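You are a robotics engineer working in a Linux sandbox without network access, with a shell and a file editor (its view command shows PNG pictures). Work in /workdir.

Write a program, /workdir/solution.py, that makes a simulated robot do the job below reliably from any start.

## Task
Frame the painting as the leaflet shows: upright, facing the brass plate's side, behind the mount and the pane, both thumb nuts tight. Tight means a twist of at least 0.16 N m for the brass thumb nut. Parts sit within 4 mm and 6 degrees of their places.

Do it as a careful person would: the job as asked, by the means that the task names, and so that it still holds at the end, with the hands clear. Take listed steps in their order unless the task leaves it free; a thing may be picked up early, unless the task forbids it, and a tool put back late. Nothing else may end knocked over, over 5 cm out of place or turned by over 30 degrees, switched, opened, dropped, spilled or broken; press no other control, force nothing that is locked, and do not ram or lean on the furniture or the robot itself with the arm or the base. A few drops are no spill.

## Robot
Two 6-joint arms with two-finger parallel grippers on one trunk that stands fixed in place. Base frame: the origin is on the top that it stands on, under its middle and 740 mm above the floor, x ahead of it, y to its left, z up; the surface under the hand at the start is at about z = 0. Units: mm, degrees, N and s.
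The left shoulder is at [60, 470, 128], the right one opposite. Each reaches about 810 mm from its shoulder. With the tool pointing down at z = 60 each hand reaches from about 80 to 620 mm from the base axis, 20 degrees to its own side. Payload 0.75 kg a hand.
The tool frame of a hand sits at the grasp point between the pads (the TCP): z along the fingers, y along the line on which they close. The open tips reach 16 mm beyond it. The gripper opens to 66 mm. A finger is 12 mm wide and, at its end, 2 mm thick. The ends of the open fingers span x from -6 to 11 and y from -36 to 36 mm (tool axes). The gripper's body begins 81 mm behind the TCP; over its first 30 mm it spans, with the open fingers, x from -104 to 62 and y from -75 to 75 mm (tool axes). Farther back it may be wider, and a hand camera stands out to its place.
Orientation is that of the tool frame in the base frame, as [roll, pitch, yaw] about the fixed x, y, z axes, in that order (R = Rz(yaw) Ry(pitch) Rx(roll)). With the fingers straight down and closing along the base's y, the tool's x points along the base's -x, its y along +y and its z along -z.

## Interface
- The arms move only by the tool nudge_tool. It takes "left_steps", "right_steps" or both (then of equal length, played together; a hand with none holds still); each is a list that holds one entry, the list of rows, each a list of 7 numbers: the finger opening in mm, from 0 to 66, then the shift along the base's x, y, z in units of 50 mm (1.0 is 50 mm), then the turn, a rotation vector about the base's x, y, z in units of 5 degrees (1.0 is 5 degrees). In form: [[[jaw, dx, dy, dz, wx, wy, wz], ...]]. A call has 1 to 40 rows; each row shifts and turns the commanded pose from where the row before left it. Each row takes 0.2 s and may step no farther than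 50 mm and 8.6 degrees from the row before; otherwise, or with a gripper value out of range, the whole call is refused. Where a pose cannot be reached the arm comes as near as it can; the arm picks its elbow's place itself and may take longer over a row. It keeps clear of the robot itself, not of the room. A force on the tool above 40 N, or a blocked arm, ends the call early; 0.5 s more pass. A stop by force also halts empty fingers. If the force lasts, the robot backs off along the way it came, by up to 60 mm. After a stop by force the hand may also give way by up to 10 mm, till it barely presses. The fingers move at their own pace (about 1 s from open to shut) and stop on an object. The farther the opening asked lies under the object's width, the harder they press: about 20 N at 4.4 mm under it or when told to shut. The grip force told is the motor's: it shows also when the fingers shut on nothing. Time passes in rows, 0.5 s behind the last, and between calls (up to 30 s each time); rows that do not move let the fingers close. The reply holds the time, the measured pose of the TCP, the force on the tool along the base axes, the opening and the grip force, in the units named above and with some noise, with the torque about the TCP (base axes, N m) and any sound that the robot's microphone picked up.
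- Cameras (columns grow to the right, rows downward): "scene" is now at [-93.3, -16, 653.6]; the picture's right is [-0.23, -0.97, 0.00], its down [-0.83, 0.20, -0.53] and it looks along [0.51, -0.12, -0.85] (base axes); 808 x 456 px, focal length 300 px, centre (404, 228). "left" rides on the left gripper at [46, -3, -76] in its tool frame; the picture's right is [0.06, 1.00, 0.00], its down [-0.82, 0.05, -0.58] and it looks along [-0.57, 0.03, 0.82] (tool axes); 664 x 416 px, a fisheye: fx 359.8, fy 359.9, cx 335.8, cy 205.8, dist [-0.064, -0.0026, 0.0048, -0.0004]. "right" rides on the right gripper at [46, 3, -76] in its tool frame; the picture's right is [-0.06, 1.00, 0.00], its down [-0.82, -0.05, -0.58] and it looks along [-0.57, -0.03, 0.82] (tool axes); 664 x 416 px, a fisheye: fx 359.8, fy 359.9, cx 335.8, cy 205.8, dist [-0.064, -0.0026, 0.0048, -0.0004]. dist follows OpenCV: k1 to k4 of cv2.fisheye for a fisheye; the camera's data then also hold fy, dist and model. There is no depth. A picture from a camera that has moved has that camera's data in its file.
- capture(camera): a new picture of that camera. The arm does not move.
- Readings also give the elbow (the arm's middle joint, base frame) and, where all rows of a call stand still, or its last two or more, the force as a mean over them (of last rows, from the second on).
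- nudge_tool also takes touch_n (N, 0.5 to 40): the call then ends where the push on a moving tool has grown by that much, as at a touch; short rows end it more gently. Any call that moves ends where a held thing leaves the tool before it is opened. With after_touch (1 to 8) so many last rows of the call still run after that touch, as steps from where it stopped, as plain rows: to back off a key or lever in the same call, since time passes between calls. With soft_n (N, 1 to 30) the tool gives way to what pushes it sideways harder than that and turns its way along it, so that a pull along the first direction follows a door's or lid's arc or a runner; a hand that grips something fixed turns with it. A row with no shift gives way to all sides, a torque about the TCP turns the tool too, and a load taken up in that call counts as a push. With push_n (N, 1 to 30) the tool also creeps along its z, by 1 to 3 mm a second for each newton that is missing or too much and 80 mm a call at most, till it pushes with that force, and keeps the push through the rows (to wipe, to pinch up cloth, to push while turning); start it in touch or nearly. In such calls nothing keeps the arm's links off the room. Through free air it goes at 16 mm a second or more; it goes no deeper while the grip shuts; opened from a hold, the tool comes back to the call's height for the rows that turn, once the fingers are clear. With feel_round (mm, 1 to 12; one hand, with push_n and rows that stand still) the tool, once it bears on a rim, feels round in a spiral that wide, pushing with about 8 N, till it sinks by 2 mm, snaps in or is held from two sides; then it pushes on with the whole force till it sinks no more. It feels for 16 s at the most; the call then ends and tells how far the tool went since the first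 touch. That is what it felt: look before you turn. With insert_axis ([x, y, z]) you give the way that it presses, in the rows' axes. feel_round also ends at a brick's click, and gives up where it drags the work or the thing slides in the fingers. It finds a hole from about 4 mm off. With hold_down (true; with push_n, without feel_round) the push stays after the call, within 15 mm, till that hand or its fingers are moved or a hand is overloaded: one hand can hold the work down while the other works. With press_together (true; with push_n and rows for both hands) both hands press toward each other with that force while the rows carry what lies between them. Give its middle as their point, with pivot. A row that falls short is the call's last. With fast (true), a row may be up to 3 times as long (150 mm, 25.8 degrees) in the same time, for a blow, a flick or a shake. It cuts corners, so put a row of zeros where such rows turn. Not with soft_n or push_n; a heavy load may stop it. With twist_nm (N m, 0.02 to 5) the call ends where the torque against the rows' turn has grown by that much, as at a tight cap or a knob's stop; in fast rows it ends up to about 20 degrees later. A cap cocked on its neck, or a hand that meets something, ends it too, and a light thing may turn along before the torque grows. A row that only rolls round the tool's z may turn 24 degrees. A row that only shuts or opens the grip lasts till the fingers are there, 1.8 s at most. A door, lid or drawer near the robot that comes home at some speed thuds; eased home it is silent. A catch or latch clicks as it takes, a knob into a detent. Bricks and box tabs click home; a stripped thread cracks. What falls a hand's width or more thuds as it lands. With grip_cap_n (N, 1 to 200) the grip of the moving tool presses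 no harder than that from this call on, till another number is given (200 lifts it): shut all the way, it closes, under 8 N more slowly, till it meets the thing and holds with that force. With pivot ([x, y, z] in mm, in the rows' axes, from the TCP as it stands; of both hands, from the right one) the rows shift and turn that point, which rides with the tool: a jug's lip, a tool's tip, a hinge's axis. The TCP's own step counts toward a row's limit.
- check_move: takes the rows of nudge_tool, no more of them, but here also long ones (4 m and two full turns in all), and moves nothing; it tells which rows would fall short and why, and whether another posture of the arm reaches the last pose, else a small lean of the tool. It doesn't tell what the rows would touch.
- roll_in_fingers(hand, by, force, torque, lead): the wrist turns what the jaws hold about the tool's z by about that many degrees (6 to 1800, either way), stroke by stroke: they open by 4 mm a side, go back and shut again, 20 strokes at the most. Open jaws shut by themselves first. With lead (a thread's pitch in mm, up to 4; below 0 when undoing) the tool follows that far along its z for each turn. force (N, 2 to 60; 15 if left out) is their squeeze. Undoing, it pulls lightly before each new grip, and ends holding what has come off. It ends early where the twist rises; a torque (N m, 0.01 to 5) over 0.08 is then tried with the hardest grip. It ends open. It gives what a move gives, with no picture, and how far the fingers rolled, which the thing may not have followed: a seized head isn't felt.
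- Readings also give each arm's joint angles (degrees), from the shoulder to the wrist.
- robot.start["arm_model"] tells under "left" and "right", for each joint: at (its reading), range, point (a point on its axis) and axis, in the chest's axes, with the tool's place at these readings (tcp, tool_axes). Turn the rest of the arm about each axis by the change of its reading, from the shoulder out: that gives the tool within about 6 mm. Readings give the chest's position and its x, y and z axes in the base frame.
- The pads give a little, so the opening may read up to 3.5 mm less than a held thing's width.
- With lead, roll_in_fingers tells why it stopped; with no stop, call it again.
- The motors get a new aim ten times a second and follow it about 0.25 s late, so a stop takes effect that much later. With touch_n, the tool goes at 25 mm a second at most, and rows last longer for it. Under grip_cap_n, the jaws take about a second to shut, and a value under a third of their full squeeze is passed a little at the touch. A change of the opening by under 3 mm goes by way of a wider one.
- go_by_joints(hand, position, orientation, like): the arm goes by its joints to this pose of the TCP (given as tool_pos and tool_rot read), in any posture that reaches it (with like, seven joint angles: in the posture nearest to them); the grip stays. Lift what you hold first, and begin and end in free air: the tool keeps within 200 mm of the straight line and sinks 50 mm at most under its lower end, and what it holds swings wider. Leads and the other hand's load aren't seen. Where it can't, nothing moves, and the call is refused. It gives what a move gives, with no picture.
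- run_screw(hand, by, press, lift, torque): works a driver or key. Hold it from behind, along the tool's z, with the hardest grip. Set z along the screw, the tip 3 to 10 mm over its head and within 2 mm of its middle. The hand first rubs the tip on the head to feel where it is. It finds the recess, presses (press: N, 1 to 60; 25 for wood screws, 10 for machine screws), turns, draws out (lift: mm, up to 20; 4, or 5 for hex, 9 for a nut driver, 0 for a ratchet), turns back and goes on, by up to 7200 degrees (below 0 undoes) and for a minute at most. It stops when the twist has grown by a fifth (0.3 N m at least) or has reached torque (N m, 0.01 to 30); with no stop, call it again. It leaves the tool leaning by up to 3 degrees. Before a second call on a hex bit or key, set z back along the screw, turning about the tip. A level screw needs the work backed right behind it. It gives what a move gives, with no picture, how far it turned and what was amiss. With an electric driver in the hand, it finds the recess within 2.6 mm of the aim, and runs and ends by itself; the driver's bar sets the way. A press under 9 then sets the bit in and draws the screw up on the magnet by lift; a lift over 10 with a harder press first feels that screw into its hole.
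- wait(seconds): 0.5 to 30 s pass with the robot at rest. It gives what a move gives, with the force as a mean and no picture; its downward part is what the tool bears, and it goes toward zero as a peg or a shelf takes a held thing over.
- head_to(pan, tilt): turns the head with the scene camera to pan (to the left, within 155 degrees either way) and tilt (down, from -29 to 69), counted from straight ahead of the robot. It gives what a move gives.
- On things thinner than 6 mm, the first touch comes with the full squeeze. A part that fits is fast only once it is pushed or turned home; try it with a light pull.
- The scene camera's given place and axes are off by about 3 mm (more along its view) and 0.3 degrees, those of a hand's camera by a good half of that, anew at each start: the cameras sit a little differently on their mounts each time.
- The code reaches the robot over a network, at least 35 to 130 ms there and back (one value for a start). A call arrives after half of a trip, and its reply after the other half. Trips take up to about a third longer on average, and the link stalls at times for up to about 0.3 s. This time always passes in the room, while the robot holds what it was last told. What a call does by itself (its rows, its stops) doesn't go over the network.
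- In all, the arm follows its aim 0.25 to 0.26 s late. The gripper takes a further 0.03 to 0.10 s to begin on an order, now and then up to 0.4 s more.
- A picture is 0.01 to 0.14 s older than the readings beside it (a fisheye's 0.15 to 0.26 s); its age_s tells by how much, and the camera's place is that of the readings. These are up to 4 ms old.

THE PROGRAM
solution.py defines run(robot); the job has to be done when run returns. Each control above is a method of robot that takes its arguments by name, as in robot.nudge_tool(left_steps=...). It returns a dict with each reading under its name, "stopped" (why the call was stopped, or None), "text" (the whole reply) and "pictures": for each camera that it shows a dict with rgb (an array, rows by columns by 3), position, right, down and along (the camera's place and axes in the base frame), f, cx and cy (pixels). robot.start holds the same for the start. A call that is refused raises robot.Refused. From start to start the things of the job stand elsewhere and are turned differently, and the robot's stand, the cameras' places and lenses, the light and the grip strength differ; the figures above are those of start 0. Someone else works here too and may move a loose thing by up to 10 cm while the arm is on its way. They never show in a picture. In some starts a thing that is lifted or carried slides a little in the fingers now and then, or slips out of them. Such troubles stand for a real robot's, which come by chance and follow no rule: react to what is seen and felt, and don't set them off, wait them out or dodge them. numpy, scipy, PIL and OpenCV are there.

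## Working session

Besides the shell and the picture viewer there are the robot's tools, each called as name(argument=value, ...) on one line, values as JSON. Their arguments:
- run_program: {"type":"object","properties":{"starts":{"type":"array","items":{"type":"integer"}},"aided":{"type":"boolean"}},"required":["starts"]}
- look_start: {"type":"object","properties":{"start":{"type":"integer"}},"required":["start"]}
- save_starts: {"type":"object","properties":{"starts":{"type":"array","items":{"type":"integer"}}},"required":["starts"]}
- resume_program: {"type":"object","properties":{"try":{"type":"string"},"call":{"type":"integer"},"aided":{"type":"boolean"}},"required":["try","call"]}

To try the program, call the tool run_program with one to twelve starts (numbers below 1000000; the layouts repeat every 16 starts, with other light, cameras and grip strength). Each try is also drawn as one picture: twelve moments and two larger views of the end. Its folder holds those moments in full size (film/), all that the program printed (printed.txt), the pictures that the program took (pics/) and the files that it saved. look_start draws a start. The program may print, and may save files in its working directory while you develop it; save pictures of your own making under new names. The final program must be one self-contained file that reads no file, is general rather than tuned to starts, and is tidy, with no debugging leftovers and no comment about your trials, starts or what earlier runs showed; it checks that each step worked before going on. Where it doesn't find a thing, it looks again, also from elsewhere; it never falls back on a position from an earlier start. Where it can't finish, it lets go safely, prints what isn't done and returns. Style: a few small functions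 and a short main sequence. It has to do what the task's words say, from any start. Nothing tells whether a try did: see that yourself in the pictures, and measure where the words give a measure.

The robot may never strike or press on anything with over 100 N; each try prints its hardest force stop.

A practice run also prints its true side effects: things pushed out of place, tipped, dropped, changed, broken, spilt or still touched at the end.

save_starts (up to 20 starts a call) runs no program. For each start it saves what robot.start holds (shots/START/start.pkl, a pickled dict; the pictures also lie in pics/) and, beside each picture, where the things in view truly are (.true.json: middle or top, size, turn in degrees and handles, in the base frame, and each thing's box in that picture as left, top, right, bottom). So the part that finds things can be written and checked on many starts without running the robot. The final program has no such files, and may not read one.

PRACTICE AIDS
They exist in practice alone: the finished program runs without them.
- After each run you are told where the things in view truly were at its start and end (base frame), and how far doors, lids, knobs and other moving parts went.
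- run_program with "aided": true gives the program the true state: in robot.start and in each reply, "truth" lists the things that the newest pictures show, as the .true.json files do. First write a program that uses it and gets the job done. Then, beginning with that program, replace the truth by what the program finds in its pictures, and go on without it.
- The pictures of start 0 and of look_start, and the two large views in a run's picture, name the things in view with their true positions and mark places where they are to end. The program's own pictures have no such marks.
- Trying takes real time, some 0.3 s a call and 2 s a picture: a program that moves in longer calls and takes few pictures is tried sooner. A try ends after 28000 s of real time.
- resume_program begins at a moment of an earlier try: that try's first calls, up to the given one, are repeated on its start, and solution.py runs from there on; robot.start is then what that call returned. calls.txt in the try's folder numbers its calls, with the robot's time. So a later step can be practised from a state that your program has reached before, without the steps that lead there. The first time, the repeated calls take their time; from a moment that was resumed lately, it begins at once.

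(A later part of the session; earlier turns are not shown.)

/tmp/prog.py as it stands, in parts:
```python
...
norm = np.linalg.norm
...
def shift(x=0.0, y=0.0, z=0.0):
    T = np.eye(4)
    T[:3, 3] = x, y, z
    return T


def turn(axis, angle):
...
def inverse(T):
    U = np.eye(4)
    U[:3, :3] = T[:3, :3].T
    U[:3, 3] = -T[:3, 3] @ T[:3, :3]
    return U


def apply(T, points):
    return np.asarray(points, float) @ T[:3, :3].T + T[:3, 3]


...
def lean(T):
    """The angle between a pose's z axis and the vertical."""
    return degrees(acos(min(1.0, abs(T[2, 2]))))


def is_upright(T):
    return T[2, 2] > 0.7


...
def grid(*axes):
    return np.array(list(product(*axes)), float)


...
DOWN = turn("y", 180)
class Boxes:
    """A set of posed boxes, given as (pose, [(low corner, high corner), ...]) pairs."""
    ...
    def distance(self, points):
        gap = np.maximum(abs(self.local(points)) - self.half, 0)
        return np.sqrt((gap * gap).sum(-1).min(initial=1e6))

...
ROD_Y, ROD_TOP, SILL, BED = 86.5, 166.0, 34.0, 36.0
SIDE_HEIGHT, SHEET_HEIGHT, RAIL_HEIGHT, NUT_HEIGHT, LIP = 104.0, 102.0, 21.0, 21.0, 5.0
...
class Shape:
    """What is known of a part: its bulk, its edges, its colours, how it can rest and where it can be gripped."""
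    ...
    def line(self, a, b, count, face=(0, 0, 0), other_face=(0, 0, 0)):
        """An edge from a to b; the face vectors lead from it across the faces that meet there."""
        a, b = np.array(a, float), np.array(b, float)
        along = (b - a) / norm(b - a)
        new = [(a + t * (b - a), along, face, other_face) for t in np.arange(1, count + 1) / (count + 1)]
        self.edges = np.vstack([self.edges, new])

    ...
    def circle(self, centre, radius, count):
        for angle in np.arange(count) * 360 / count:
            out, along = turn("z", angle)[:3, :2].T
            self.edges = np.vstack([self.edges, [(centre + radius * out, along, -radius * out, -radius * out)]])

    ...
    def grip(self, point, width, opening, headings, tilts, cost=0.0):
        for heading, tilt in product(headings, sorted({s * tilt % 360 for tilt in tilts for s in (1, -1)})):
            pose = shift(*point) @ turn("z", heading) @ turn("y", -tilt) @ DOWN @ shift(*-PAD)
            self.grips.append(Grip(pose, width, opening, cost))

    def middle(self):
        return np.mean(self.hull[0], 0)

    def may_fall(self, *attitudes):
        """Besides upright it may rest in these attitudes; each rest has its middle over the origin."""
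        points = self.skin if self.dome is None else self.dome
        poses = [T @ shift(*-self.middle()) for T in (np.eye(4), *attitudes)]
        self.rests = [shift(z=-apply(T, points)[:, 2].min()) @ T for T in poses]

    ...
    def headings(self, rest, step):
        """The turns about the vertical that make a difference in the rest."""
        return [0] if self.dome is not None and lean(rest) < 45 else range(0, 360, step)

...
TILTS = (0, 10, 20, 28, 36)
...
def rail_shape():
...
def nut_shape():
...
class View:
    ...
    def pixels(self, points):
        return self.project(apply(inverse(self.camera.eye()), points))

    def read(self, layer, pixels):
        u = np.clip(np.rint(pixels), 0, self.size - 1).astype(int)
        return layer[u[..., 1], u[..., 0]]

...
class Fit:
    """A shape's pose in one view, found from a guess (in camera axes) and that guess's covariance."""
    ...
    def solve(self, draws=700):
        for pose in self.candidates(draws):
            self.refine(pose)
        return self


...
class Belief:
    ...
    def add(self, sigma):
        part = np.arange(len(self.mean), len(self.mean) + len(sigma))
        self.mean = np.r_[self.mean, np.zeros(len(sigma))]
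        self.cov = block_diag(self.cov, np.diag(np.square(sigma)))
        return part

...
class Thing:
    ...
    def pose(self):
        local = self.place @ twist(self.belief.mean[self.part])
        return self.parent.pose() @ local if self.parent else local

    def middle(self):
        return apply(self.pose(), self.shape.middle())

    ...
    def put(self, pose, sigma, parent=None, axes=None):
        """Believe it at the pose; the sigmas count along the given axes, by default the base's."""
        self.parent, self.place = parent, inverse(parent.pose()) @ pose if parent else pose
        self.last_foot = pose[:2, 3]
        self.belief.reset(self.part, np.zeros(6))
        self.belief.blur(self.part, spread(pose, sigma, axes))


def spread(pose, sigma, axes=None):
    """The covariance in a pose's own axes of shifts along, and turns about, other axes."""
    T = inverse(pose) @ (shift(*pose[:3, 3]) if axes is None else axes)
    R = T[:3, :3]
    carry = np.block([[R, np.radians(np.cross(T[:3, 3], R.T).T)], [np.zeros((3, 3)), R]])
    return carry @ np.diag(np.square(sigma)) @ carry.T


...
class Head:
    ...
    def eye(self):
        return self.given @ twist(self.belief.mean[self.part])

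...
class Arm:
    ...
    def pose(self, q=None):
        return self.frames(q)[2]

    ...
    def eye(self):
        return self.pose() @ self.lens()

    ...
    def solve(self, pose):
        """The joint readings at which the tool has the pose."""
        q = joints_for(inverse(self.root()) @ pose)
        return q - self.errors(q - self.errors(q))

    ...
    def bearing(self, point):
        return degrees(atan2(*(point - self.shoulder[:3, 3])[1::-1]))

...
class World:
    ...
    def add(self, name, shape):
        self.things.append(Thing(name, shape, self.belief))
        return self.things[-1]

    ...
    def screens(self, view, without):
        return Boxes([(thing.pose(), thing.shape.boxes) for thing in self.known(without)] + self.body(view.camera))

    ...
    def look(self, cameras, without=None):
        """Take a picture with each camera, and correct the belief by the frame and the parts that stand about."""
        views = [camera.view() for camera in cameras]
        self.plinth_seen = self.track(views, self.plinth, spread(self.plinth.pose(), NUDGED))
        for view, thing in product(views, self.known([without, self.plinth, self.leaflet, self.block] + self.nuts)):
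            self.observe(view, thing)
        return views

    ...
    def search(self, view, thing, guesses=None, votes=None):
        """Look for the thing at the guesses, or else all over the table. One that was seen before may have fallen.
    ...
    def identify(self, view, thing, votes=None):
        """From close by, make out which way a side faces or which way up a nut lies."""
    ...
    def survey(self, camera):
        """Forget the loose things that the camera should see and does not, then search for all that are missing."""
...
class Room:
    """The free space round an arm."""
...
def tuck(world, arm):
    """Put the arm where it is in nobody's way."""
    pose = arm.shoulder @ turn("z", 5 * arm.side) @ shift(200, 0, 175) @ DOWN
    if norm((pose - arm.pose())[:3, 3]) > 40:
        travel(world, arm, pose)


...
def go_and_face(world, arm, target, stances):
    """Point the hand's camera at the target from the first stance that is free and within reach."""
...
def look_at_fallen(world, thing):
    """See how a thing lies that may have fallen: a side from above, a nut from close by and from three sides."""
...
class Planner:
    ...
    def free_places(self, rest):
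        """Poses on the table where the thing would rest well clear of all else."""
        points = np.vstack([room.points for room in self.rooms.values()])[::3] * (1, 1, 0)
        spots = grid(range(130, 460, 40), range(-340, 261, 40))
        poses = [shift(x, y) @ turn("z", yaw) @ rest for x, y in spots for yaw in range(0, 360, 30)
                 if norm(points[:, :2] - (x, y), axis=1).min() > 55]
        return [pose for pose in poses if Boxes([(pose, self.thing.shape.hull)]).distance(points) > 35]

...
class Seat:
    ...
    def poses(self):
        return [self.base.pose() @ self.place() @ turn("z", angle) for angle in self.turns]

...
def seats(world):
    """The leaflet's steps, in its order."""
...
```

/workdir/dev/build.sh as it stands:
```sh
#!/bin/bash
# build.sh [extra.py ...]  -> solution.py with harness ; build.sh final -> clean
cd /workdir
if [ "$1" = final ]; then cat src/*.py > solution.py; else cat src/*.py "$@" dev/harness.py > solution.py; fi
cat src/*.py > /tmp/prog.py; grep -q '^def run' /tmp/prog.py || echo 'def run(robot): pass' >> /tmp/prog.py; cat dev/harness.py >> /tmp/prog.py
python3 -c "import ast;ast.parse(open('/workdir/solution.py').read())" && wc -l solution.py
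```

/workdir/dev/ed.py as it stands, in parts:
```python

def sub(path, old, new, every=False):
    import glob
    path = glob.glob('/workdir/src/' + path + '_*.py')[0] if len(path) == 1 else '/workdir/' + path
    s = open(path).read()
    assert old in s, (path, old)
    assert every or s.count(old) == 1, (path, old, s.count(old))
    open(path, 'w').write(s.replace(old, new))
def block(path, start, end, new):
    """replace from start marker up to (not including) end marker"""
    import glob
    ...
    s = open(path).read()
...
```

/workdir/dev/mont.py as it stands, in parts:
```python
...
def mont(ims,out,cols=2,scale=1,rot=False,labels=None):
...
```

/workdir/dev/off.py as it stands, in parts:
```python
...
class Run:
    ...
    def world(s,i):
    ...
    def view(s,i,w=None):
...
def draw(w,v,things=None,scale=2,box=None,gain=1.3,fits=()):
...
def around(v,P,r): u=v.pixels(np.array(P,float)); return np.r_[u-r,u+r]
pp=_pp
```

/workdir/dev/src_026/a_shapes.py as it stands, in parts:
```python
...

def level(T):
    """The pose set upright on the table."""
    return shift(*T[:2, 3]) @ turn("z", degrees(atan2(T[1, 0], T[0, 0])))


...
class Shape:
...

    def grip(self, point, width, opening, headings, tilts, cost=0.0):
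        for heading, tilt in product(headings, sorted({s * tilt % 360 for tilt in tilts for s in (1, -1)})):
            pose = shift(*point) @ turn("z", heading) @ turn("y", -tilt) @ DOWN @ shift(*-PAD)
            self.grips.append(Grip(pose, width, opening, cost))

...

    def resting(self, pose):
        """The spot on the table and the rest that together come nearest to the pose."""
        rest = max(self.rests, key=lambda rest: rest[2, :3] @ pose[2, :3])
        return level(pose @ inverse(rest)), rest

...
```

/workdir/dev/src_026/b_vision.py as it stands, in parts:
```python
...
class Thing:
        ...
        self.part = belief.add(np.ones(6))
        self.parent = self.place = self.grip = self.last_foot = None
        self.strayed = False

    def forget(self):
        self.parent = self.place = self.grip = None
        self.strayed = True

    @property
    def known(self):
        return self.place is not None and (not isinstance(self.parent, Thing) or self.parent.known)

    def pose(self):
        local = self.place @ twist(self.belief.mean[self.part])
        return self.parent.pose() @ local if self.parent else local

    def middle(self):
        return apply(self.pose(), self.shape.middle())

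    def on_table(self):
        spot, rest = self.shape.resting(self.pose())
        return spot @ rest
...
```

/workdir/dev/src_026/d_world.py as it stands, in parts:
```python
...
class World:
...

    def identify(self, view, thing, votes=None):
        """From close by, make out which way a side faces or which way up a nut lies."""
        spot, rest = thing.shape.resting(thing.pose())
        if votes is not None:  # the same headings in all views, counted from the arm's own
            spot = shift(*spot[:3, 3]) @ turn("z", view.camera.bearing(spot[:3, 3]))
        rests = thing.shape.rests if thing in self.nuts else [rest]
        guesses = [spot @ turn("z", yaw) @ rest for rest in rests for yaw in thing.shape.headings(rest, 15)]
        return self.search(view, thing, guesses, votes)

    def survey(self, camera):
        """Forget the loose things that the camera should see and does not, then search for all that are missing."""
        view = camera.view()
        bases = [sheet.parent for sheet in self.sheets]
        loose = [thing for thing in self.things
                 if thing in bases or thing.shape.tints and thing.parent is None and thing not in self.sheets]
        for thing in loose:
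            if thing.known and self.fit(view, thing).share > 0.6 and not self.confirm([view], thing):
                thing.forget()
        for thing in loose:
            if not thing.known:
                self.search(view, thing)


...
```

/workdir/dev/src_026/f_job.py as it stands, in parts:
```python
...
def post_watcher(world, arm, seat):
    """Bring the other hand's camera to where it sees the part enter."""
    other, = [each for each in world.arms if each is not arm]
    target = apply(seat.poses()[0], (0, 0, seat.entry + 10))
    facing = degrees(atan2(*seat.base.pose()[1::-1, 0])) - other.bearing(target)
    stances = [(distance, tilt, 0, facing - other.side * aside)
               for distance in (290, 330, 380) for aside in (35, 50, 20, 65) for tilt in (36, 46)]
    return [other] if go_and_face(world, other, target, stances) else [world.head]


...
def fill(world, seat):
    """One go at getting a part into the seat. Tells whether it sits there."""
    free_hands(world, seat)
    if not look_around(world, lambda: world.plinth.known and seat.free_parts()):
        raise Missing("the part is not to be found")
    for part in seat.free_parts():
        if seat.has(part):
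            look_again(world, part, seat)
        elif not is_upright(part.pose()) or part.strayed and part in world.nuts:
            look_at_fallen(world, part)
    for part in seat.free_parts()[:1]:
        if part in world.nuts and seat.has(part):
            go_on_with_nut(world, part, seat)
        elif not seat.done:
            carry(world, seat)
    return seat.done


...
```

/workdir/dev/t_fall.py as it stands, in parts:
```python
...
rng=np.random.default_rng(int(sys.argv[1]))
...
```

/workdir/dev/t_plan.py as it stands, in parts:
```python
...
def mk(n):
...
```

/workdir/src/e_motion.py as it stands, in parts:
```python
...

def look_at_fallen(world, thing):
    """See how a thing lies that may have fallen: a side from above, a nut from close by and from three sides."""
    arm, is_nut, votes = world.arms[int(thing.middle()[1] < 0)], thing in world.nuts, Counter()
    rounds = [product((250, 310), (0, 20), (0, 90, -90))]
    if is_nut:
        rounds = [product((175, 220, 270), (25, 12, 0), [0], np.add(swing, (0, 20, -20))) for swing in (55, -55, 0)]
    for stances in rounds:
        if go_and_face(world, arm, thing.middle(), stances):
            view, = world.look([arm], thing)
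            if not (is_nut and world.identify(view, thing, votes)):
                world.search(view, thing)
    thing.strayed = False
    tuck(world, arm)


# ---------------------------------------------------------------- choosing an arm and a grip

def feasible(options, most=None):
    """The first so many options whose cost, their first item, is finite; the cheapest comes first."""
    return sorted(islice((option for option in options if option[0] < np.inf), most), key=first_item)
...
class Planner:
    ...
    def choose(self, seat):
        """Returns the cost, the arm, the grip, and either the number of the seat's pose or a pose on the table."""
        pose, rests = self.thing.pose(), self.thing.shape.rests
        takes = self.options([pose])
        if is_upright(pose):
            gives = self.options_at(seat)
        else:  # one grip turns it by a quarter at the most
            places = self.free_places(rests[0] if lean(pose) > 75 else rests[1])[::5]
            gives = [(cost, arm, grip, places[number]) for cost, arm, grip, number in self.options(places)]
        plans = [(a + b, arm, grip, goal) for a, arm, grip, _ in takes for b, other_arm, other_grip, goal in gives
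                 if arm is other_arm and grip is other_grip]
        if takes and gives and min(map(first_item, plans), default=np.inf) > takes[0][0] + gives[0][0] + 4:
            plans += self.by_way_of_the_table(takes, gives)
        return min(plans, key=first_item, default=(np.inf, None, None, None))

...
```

View /workdir/pics/a.png

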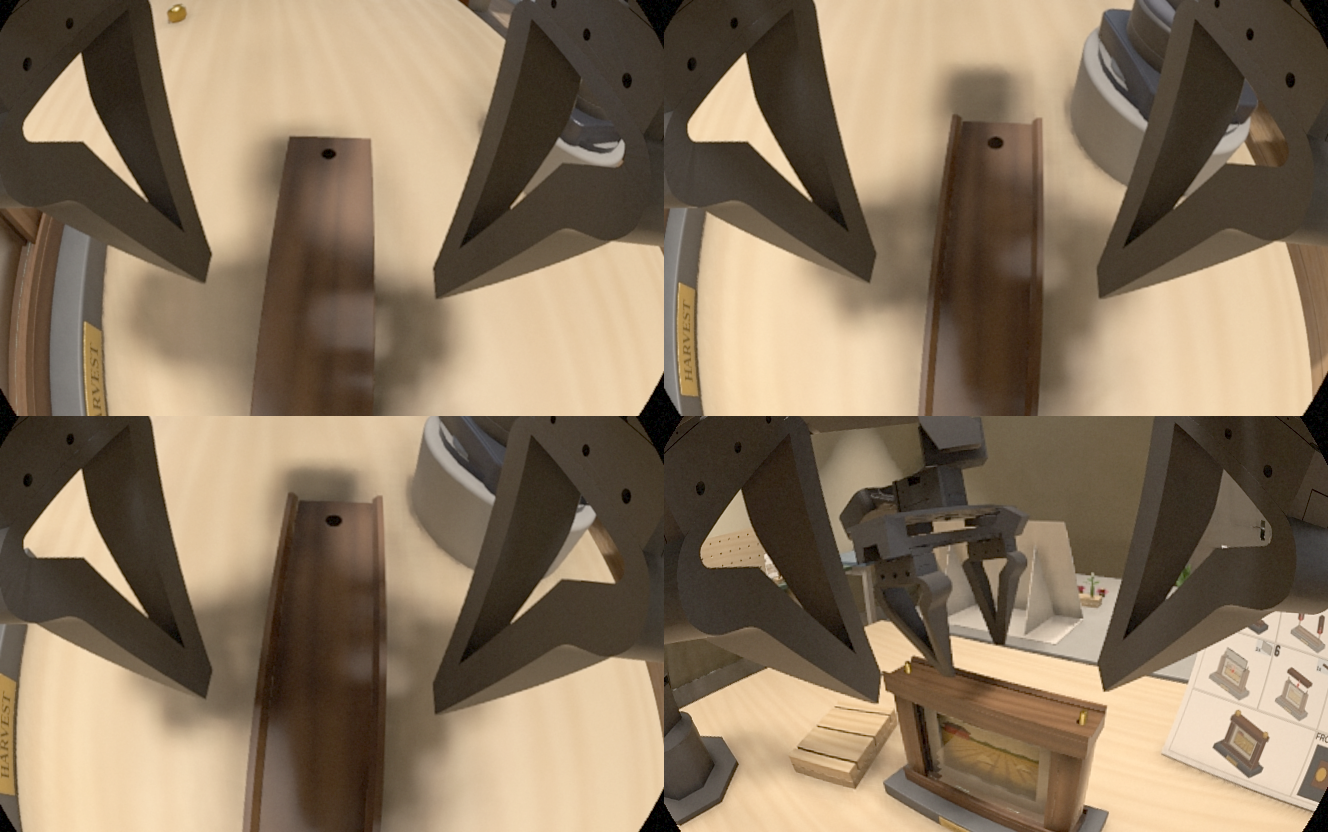

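```bash
cd /workdir/dev && python3 - <<'E'
from ed import *
block('a','def rail_shape():','def nut_shape():','''def rail_shape():
    top = RAIL_HEIGHT
    lips = [((s * 20, -99, 0), (s * 22, 99, LIP + 1)) for s in (1, -1)]
    shape = Shape([((-22, -99, LIP), (22, 99, top))] + lips, [((-22, -99, 0), (22, 99, top))])
    for s in (1, -1):
        shape.line((s * 22, -99, top), (s * 22, 99, top), 24, (-s * 44, 0, 0), (0, 0, -top))
        shape.line((s * 22, -99, 0), (s * 22, 99, 0), 18, (-s * 44, 0, 0), (0, 0, top))
        shape.line((-22, s * 99, top), (22, s * 99, top), 9, (0, -s * 99, 0), (0, 0, LIP - top))
        shape.line((-18, s * 99, LIP), (18, s * 99, LIP), 6, (0, -s * 99, 0), (0, 0, top - LIP))
        for t, z in ((1, top), (-1, LIP)):
            shape.circle(np.array([0, s * ROD_Y, z]), 3.5, 8)
            shape.line((s * 22, t * 99, 0), (s * 22, t * 99, top), 3, (-s * 44, 0, 0), (0, -t * 99, 0))
            shape.line((s * 20, t * 99, 0), (s * 18, t * 99, LIP), 2, (s * 4, 0, 0), (0, -t * 99, 0))
    shape.tints = [("walnut", grid((-19, 0, 19), np.linspace(-96, 96, 7), (3, 19)))]
    shape.grip((0, 0, 12.5), 44, 66, (90, 270), TILTS)
    shape.tips = grid([0], (-ROD_Y, ROD_Y), [LIP])
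    shape.may_fall(turn("x", 90), turn("y", 90), DOWN)
    return shape


''')
E
cd .. && dev/build.sh && cd dev && cat > t_rail.py <<'E'
from off import *
R=Run('027_start225'); ims=[]
for i in (272,290,292,297):
    w,v=R.view(i); t=w.rail; P=t.pose(); F=[]
    for G in (P,P@shift(z=21)@DOWN):
        f=Fit(v,t.shape,inverse(v.camera.eye())@G,spread(G,(5,5,.5,.1,.1,6))+np.diag([1,1,1,.1,.1,.1]),w.screens(v,[t])).solve(); F.append(f)
        print(i,'%.2f'%f.quality,pp(v.camera.eye()@f.pose))
    e=[apply(P,(0,s*92,18)) for s in (1,-1)]; e=min(e,key=lambda p:norm(v.pixels(p)-v.centre))
    ims.append(draw(w,v,[],6,around(v,e,58),2.2,[F[i>280]])[::-1,::-1][150:-100].copy())
mont(ims,'../pics/a.png',2)
E
python3 t_rail.py
```

```text
1955 solution.py
272 0.83 [179.7 82.2 0.0 | -0.0 -0.1 -15.3]
272 0.70 [178.3 77.4 21.1 | -179.9 0.1 164.8]
290 0.84 [115.3 103.9 1.1 | 0.0 -0.0 -12.1]
290 0.73 [114.5 100.1 22.1 | -180.0 0.0 167.9]
292 0.84 [115.6 105.0 1.2 | 0.1 -0.0 -12.1]
292 0.78 [114.6 100.4 22.1 | -180.0 0.0 167.9]
297 0.80 [117.3 107.1 34.7 | -0.1 -0.3 -11.9]
297 0.78 [115.8 100.4 55.6 | -179.8 0.3 168.1]
```

View /workdir/pics/a.png

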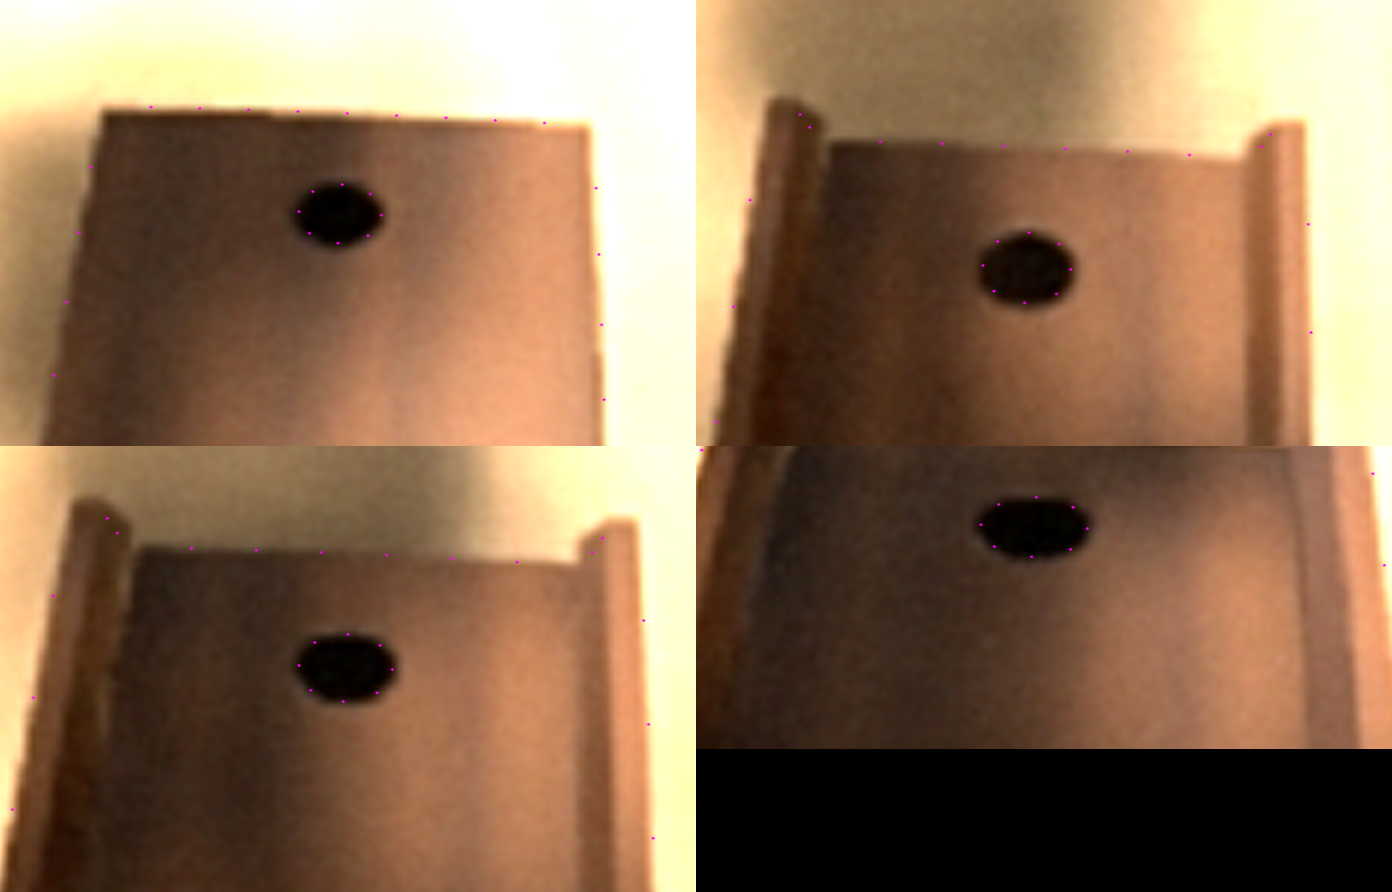

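```bash
cd /workdir/dev && python3 - <<'E'
from ed import *
sub('a','''            shape.line((s * 20, t * 99, 0), (s * 18, t * 99, LIP), 2, (s * 4, 0, 0), (0, -t * 99, 0))
''','''            shape.line((s * 20, t * 99, 0), (s * 22, t * 99, 0), 1, (0, 0, top), (0, -t * 99, 0))
''')
E
cd .. && dev/build.sh && cd dev && cat > t_rail.py <<'E'
from off import *
for name in sys.argv[1:]:
  R=Run(name); L=open(R.dir+'/trace.txt').read().split('\n')
  a=[int(l.split()[0]) for l in L if '> fill  top rail' in l][-1]; b=[int(l.split()[0]) for l in L if '> fill  right thumb' in l][0]
  out=[]
  for i in [i for i in R.caps if a<i<=b][:12]:
    w,v=R.view(i); t=w.rail
    if not t.known: continue
    P=t.pose(); q=[]
    for G in (P,P@shift(z=21)@DOWN):
        f=Fit(v,t.shape,inverse(v.camera.eye())@G,spread(G,(5,5,.5 if t.parent is None else 3,.1,.1,6))+np.diag([1,1,1,.3,.3,.3]),w.screens(v,[t])).solve(); q.append(f.quality)
    out.append('%s %.2f/%.2f'%(R.log[i][2]['camera'][0],*q))
  print(name,*out)
E
python3 t_rail.py 027_start225 027_start212 027_start213 027_start221; cat resume.py x_res.py x_notight.py; cat t_fall.py
```

```text
1955 solution.py
027_start225 l 0.84/0.79 l 0.84/0.83 l 0.80/0.85 s 0.68/0.72 r 0.63/0.80 l 0.80/0.82 r 0.63/0.80 l 0.79/0.83 r 0.66/0.78 l 0.79/0.82 r 0.68/0.85
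027_start212 s 0.91/0.84 r 0.74/0.70 r 0.76/0.68 r 0.82/0.78 s 0.58/0.51 l 0.81/0.67 r 0.82/0.79 l 0.79/0.66 r 0.82/0.77 l 0.79/0.70 r 0.82/0.77 l 0.77/0.68
027_start213 s 0.94/0.85 r 0.64/0.58 r 0.71/0.66 r 0.77/0.80 s 0.85/0.73 l 0.84/0.66 r 0.80/0.77 l 0.79/0.72 r 0.80/0.77 l 0.82/0.75 r 0.83/0.74 l 0.72/0.64
027_start221 s 0.94/0.86 r 0.86/0.78 r 0.85/0.74 r 0.89/0.75 s 0.84/0.71 l 0.77/0.66 r 0.90/0.72 l 0.79/0.66 r 0.89/0.75 l 0.76/0.68 r 0.88/0.73 l 0.80/0.67
# resume.py RUN:CALL:footx:footy:count ... > x_state.py : embeds the world's states at these (non-move) calls, chosen by the robot's time
import sys,pickle,base64,zlib
S=[]
for a in sys.argv[1:]:
    r,n,x,y,c=a.split(':'); log={e[0]:e for e in pickle.load(open(f'/workdir/runs/{r}/log.pkl','rb'))}; s=log[int(n)][4]
    t=s['reading']['t']; s['reading']=None; S.append((t,s,int(n),(float(x),float(y)),int(c)))
print(f'''
def _resumed(robot):
    import base64, zlib, pickle
    global _FOOT, _COUNT
    S = pickle.loads(zlib.decompress(base64.b64decode({base64.b64encode(zlib.compress(pickle.dumps(S)))!r})))
    _, s, _N[0], _FOOT, _COUNT = min(S, key=lambda e: abs(e[0] - robot.start['t']))
    world = World(robot); _restore(world, s)
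    return world
''')

def run(robot):
    world = _resumed(robot)
    for t in world.things: t.last_foot = t.pose()[:2, 3] if t.known else np.array(_FOOT); t.strayed = not t.known
    steps = seats(world)
    for seat in steps: seat.done = any(p.known and seat.has(p) for p in seat.parts)
    for seat in [s for s in steps if not s.done][:_COUNT]:
        if not persist(12, seat.name, fill, world, seat): break
    persist(3, "standing clear", stand_clear, world, seat)
    print([int(s.done) for s in steps])

def tighten(world, arm, nut, seat, cameras):
    grip_nut_afresh(world, arm, nut, cameras); arm.roll(100, 8); seat.holds = lambda thing: seat.gap(thing)[0] < 4
from t_plan import *
import traceback
rng=np.random.default_rng(int(sys.argv[1]))
for it in range(int(sys.argv[2])):
    n=rng.integers(16); w=mk(n); S=seats(w); nut=int(it%4>0); out=[]; t0=time.time(); W=[0]
    if nut:
        for s,p in zip(S[:6],w.sides+w.sheets+[w.rail]): p.put(s.poses()[0],np.ones(6),w.plinth)
    k=rng.integers(2); parts=w.nuts if nut else w.sides; j=rng.integers(2); seat=S[6*nut+j]; t=parts[k]
    parts[1-k].put(S[6*nut+1-j].poses()[0],np.ones(6),w.plinth)
    for _ in range(50):
        rest=t.shape.rests[rng.integers(1,len(t.shape.rests))]; a=rng.uniform(0,360); P=turn('z',a)@rest
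        d=turn('z',rng.uniform(0,360))[:2,0]*40 if nut else P[:2,2]*rng.uniform(55,85)
        P=shift(*t.pose()[:2,3]+d)@P
        if Boxes([(P,t.shape.hull)]).distance(Room(w,w.arms[0],[t]).points)>6: break
    if nut and lean(P)<10: P=shift(*P[:2,3])@turn('z',w.arms[int(P[1,3]<0)].bearing(P[:3,3]))@rest
    t.put(P,np.ones(6)); head='%d %s %s'%(n,t.name,pp(P))
    def call(control,**k):
        for a in w.arms:
            if a.name+'_steps' in k:
                rows=np.array(k[a.name+'_steps'][0]); assert norm(rows[:,1:4],axis=1).max()<=1 and norm(rows[:,4:],axis=1).max()*5<=(8.6 if rows[:,1:4].any() else 24),rows
                setq(w,a,a.shoulder@links(a.command)[2]); w.link.reading[a.name+'_gripper_width']=a.jaw or W[0]
        return dict(w.link.reading,stopped='torque' if 'twist_nm' in k else None)
    w.link.call=call; w.look=lambda *a,**k:[0]; w.track=w.confirm=w.search=w.observe=w.survey=lambda *a:True; w.plinth_seen=True; w.identify=lambda *a:(len(a)>2 and out.append("v")) or 1
    for a in w.arms: a.lag=lambda q,d:np.zeros(6); a.command=a.joints()
    op=prog.pick
    def pk(world,arm,thing,grip,r): W[0]=grip.width; out.append('%s%.0f'%(arm.name[0],lean(thing.pose()@grip.pose))); return op(world,arm,thing,grip,r)
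    od=prog.put_down
    def pd(world,thing,place): out.append('>%.0f(%.0f,%.0f,%.0f)'%(lean(place@thing.grip.pose),*place[:2,3],place[2,2])); return od(world,thing,place)
    prog.pick=pk; prog.put_down=pd; seat.holds=lambda t:True
    for _ in range(7):
        try:
            if fill(w,seat): out.append('OK'); break
        except Trouble as e: out.append('!'+str(e)[4:24]+str([f.name for f in traceback.extract_tb(e.__traceback__)][3:]))
    prog.pick=op; prog.put_down=od
    print(head,*out,'%.0fs'%(time.time()-t0),flush=True)
```

```bash
cd /workdir/dev && python3 - <<'E'
from ed import *
sub('a','''def level(T):
    """The pose set upright on the table."""
    return shift(*T[:2, 3]) @ turn("z", degrees(atan2(T[1, 0], T[0, 0])))
''','''def yaw_of(T):
    return degrees(atan2(T[1, 0], T[0, 0]))


def level(T):
    """The pose set upright on the table."""
    return shift(*T[:2, 3]) @ turn("z", yaw_of(T))
''')
sub('f','degrees(atan2(*seat.base.pose()[1::-1, 0]))','yaw_of(seat.base.pose())')
sub('a','''headings, tilts, cost=0.0):''','''headings, tilts, cost=0.0, axes=np.eye(4)):''')
sub('a','''pose = shift(*point) @ turn("z", heading)''','''pose = shift(*point) @ axes @ turn("z", heading)''')
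sub('a','''    def resting(self, pose):''','''    @property
    def flips(self):
        """Whether it may lie upside down, which shows only from close by."""
        return any(rest[2, 2] < -0.9 for rest in self.rests)

    def resting(self, pose):''')
sub('a','''    shape.grip((0, 0, 12.5), 44, 66, (90, 270), TILTS)
''','''    shape.grip((0, 0, 12.5), 44, 66, (90, 270), TILTS)
    shape.grip((0, 0, 10.5), 44, 66, (90, 270), (144, 152, 165, 180), cost=2)
    shape.grip((-13, 0, top / 2), top, 46, (90, 270), (0, 20, 36), cost=2, axes=turn("y", -90))
''')
block('d','    def identify(self','    def survey(self','''    def identify(self, view, thing, votes=None, first_yaw=None):
        """From close by, make out which way a thing faces and which way up it lies."""
        spot, rest = thing.shape.resting(thing.pose())
        if first_yaw is not None:  # votes need the same guesses in all views
            spot = shift(*spot[:3, 3]) @ turn("z", first_yaw)
        rests = thing.shape.rests if thing.shape.flips else [rest]
        guesses = [spot @ turn("z", yaw) @ rest for rest in rests for yaw in thing.shape.headings(rest, 15)]
        return self.search(view, thing, guesses, votes)

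''')
block('e','def look_at_fallen','# ---------------------------------------------------------------- choosing','''def look_at_fallen(world, thing):
    """See how a thing lies that may have fallen: from above or, if it may have flipped, from three sides."""
    arm, flips, votes = world.arms[int(thing.middle()[1] < 0)], thing.shape.flips, Counter()
    yaw, distances = yaw_of(thing.shape.resting(thing.pose())[0]), (260, 300, 350)
    if thing in world.nuts:
        yaw, distances = arm.bearing(thing.middle()), (175, 220, 270)
    rounds = [product((250, 310), (0, 20), (0, 90, -90))]
    if flips:
        rounds = [product(distances, (25, 12, 0), [0], np.add(swing, (0, 20, -20))) for swing in (55, -55, 0)]
    for stances in rounds:
        if go_and_face(world, arm, thing.middle(), stances):
            view, = world.look([arm], thing)
            if not (flips and world.identify(view, thing, votes, yaw)):
                world.search(view, thing)
    thing.strayed = not is_upright(thing.pose())
    tuck(world, arm)


''')
sub('e','''        else:  # one grip turns it by a quarter at the most
            places = self.free_places(rests[0] if lean(pose) > 75 else rests[1])[::5]
''','''        else:  # one grip turns it by a quarter at the most, about the line on which the fingers close
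            at_once = lean(pose) > 75 and any(abs(grip.pose[2, 1]) < 0.1 for _, _, grip, _ in takes)
            places = self.free_places(rests[0] if at_once else rests[1])[::5]
''')
sub('f','part.strayed and part in world.nuts','part.strayed and part.shape.flips')
E
cd .. && dev/build.sh && cd dev && python3 - <<'E'
s=open('t_fall.py').read()
a=s.index("    n=rng.integers(16)"); b=s.index("    t.put(P,np.ones(6))")
s=s[:a]+'''    n=rng.integers(16); w=mk(n); S=seats(w); out=[]; t0=time.time(); W=[0]
    for s,p in zip(S[:5],w.sides+w.sheets): p.put(s.poses()[0],np.ones(6),w.plinth)
    seat=S[5]; t=w.rail
    for _ in range(50):
        rest=t.shape.rests[2 if it%4==3 else 3]
        P=shift(*turn('z',rng.uniform(0,360))[:2,0]*50)@t.pose()@turn('z',rng.uniform(-40,40)+180*rng.integers(2))@rest
        if Boxes([(P,t.shape.hull)]).distance(Room(w,w.arms[0],[t]).points)>12: break
'''+s[b:]
open('t_fallr.py','w').write(s)
E
(python3 t_fallr.py 1 8 > /tmp/f1.txt 2>&1 & python3 t_fallr.py 2 8 > /tmp/f2.txt 2>&1; wait); cut -c1-330 /tmp/f1.txt /tmp/f2.txt
```

```text
1970 solution.py
7 top rail [368.5 -226.2 21.0 | 180.0 0.0 -6.3] v v v r36 >54(139,-65,0) v v v r54 >54(285,-251,0) v v v r54 >36(170,-220,1) v v v r36 OK 10s
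10 top rail [445.6 84.2 21.0 | 180.0 0.0 171.3] v v v l36 >54(450,230,0) v v v l54 >54(139,-95,0) v v v r54 >36(210,-220,1) v v v r36 OK 12s
15 top rail [298.0 -229.4 21.0 | 180.0 0.0 143.3] v v v r15 >75(295,-189,0) v v v r54 >54(259,-265,0) v v v r54 >36(330,-340,1) v v v r10 OK 10s
8 top rail [335.4 -321.9 22.0 | -152.4 90.0 0.0] v v v r36 >54(320,-220,0) v v v r54 >54(330,-210,0) v v v r54 >36(210,-180,1) v v v r10 OK 9s
7 top rail [337.1 -231.4 21.0 | 180.0 0.0 -175.7] v v v r36 >54(139,-65,0) v v v r54 >54(285,-251,0) v v v r54 >36(170,-220,1) v v v r36 OK 10s
4 top rail [396.3 -369.3 21.0 | 180.0 0.0 42.0] v v v r28 >62(401,-295,0) v v v r54 >54(245,-91,0) v v v r54 >36(330,-300,1) v v v r36 OK 10s
14 top rail [347.5 -240.7 21.0 | 180.0 0.0 163.3] v v v r28 >62(281,-295,0) v v v r54 >36(210,-180,1) v v v r10 OK 5s
7 top rail [293.3 -206.3 22.0 | 18.2 90.0 0.0] v v v r20 >70(375,-251,0) v v v r54 >36(170,-220,1) v v v r36 OK 4s
13 top rail [342.9 -159.7 21.0 | 180.0 0.0 20.0] v v v r36 >54(255,-149,0) v v v r54 >54(140,-180,0) v v v r54 >36(250,-180,1) v v v r10 OK 11s
11 top rail [128.0 -103.8 21.0 | 180.0 0.0 4.4] v v v r15 >75(370,-270,0) v v v r54 >54(219,-265,0) v v v r54 >36(130,-220,1) v v v r0 OK 11s
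4 top rail [360.5 -361.8 21.0 | -180.0 0.0 -142.0] v v v r36 >54(401,-295,0) v v v r54 >54(245,-91,0) v v v r54 >36(330,-300,1) v v v r36 OK 10s
2 top rail [350.0 -337.3 22.0 | -51.4 90.0 0.0] v v v r36 >54(400,-260,0) v v v r54 >54(410,-290,0) v v v r54 >36(370,-340,1) v v v r0 OK 9s
13 top rail [309.0 -236.4 21.0 | 180.0 0.0 -2.5] v v v r36 >54(255,-149,0) v v v r54 >54(140,-180,0) v v v r54 >36(250,-180,1) v v v r10 OK 11s
14 top rail [249.8 -243.9 21.0 | 180.0 0.0 176.5] v v v r28 >62(281,-295,0) v v v r54 >36(210,-180,1) v v v r10 OK 5s
11 top rail [148.6 -119.5 21.0 | -180.0 0.0 -163.8] v v v r28 >62(370,-270,0) v v v r54 >54(219,-265,0) v v v r54 >36(130,-220,1) v v v r0 OK 11s
7 top rail [314.5 -232.3 22.0 | -28.9 90.0 0.0] v v v r36 >54(281,-185,0) v v v r54 >54(330,-210,0) v v v r54 >36(170,-220,1) v v v r36 OK 8s
```

```bash
cd /workdir/dev && python3 resume.py 027_start225:287:179:82:1 > x_state.py && cd .. && dev/build.sh dev/x_state.py dev/x_res.py
```

```text
1989 solution.py
```

resume_program(try="027_start225", call=287, aided=true)

```text
start 225: the program ran to its end; ended at 894 s after 136 calls; force stops 0; side effects: none; picture: runs/028_start225/film.png
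truly, at the start (base frame, mm): grooved frame side middle [160.0, -69.0, 52.0], turned 175.0 degrees; grooved frame side middle [278.0, -171.0, 52.0], turned 43.0 degrees; wheat field painting middle [266.0, 307.0, 65.0], turned -67.0 degrees; cream window mount middle [367.0, 351.0, 65.0], turned -67.0 degrees; clear pane middle [316.0, 329.0, 65.0], turned -67.0 degrees; frame top rail middle [179.0, 80.0, 11.0], turned -105.0 degrees; brass thumb nut middle [275.0, -288.0, 11.0], turned -116.0 degrees; brass thumb nut middle [360.0, -423.0, 11.0], turned -131.0 degrees; slotted block middle [316.0, 329.0, 15.0], turned -67.0 degrees; slate plinth middle [330.0, 100.0, 83.0], turned -90.0 degrees; leaflet middle [546.0, -280.0, 133.0], turned -106.0 degrees
truly, at the end (base frame, mm): grooved frame side middle [330.0, 183.0, 88.0], turned 92.0 degrees; grooved frame side middle [330.0, 18.0, 88.0], turned -90.0 degrees; wheat field painting middle [339.0, 100.0, 87.0], turned -90.0 degrees; cream window mount middle [330.0, 101.0, 87.0], turned -90.0 degrees; clear pane middle [320.0, 101.0, 87.0], turned -90.0 degrees; frame top rail middle [330.0, 100.0, 146.0], turned -90.0 degrees; brass thumb nut middle [275.0, -288.0, 11.0], turned -116.0 degrees; brass thumb nut middle [360.0, -423.0, 11.0], turned -131.0 degrees; slotted block middle [316.0, 329.0, 15.0], turned -67.0 degrees; leaflet middle [546.0, -280.0, 133.0], turned -106.0 degrees
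[1, 1, 1, 1, 1, 1, 0, 0]
calls 423 cpu 88 troubles 0
```

```bash
cd /workdir && grep "search q\|search None\|= .* top rail\|> pick\|> put_down\|> insert" runs/028_start225/trace.txt | sed 's/top rail6//; s/mid \[[^]]*\]//; s/inhand \[[^]]*\]//; s/\.0\b//g' | cut -c1-150 | head -48
```

```text
289 < search q0.85 [113.6 98.9 -0 | 0 -0 -12.2]
291 < search q0.82 [114.6 99.2 -0.2 | 0 -0 168]
293 < search q0.71 [114 100.3 20.9 | -180 0 -12.2]
295 < search q0.81 [114 99.4 21 | -180 0 -12.2]
296 > pick  right [114 99.4 21 | -180 0 -12.2] grip[-0 -1.1 0.9 | 0 -15 90] 35
299    = True [115.4 97.7 21.2 | -180 0 -12.2]  TRUE [114, 98, 11] -102 180 Q r.71 r.83
301    = True [115.1 98.1 21.3 | -180 0 -12.2]  TRUE [114, 98, 11] -102 180 Q r.88 r.88
313    = True [114.1 97.9 51.9 | 179.4 0.2 -12.2]  TRUE [113, 96, 40] -102 180  Q r.88 h.76 r.89 h.75 h.81 r.83
313 > put_down  [114.1 97.9 51.9 | 179.4 0.2 -12.2] [360.9 -254.8 99 | 90 0 60]
316    = True [360.5 -257.3 129.6 | 90.1 -0.1 59.7]  TRUE [369, -264, 130] -18 90  Q r.83 h.79 r.85 h.79 h.84 r.80
325    = True [360.7 -254.3 99 | 90 -0 59.6]  TRUE [369, -261, 99] -31 90 Q h.81 h.82
327 < search q0.83 [361.8 -255.2 98.9 | 90.1 0 60.1]
329 < search q0.77 [361.6 -255.7 98.9 | 90 -0 60.4]
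331 < search q0.83 [362.4 -255.5 98.9 | 90 0 59.1]
332 > pick  right [362.4 -255.5 98.9 | 90 0 59.1] grip[-18.2 8.1 10.5 | -90 0 -126] 35
334    = True [362.5 -255.4 98.9 | 90.1 0 59.2]  TRUE [369, -261, 99] -31 90 Q r.84 r.84
336    = True [362.5 -255.3 99 | 90.1 0 59.1]  TRUE [369, -261, 99] -31 90 Q r.79 r.81
342    = True [361.8 -256.3 125 | 91 1.7 60.1]  TRUE [365, -261, 130] 21 91  Q r.78 h.42 r.79 h.53 h.74 r.54
342 > put_down  [361.8 -256.3 125 | 91 1.7 60.1] [244.8 -90.9 99 | 90 0 30]
345    = True [245.8 -92.2 133.3 | 90 -0.1 30.9]  TRUE [246, -101, 137] -161 90  Q r.75 h.61 r.78 h.66 h.73 r.71
352    = True [242.3 -90 99 | 90 -0 34.1]  TRUE [245, -100, 99] -53 90 Q h.82 h.86
354 < search q0.79 [241.6 -90 99 | 90 0 35.4]
356 < search q0.81 [242 -90.3 99.1 | 90 0 36.4]
358 < search q0.80 [241.8 -90.2 99.2 | 90 0 37.2]
359 > pick  right [241.8 -90.2 99.2 | 90 0 37.2] grip[0 8.1 17.7 | -180 -36 -90] 35
361    = True [241.5 -90.5 99.3 | 90 0.1 37.2]  TRUE [245, -100, 99] -53 90 Q r.74 r.75
363    = True [241.5 -90.6 99.3 | 90 0.1 37.2]  TRUE [245, -100, 99] -53 90 Q r.76 r.77
371    = True [243.1 -90.2 132.2 | 90.2 0.3 37.3]  TRUE [247, -99, 132] 39 90  Q r.83 h.79 r.83 h.79 h.79 r.82
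371 > put_down  [243.1 -90.2 132.2 | 90.2 0.3 37.3] [250 -140 0 | 0 0 -120]
374    = True [249.3 -138.1 33.8 | 1 0.1 -119.9]  TRUE [247, -139, 45] -30 1  Q r.76 h.64 r.77 h.84 h.84 r.82
383    = True [250.2 -139.6 -0 | -0 0 -119.5]  TRUE [249, -141, 11] -30 0 Q h.91 h.91
385 < search q0.85 [250.9 -140.2 -0.2 | 0 -0 -119.7]
387 < search q0.86 [250.9 -140.5 -0.2 | 0 0 60.2]
389 < search q0.84 [250.8 -140.5 -0.2 | 0 0 60.2]
390 > pick  left [250.8 -140.5 -0.2 | 0 0 60.2] grip[0 7.3 18.8 | -180 -28 -90] 35
393    = True [250.6 -139.9 -0.2 | 0 0 60.2]  TRUE [249, -141, 11] -30 0 Q l.70 l.72
395    = True [250.6 -139.8 -0.2 | 0 0 60.3]  TRUE [249, -141, 11] -30 0 Q l.71 l.72
402    = True [251 -140.3 31.6 | 0.1 -0.1 60.4]  TRUE [250, -142, 42] -29 0  Q l.80 h.80 l.80 h.80 h.80 l.80
402 > insert  [251 -140.3 31.6 | 0.1 -0.1 60.4] top rail 0
407    = True [333.7 100.7 180.3 | 0.4 0.3 -0.6]  TRUE [331, 99, 190] -91 0  Q r.82 l.82 r.83 l.81 l.84 r.83
412    = True [333.2 101.9 167.7 | -0.4 -0.4 -0.5]  TRUE [330, 101, 178] -90 1  Q r.80 l.81 r.81 l.78 l.83 r.80
415    = True [333.1 100.2 154 | 0.6 0.6 -0.5]  TRUE [330, 99, 164] -90 1  Q r.78 l.82 r.79 l.78 l.83 r.78
417    = True [333.3 101.2 138.1 | 0.4 0 -0.4]  TRUE [330, 100, 149] -90 0  Q r.78 r.78
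421    = True [332.8 101.5 135.5 | 0.1 -0.1 -0]  TRUE [330, 100, 146] -90 0 Q r.79 l.74 r.80 l.74 l.75 r.37
```

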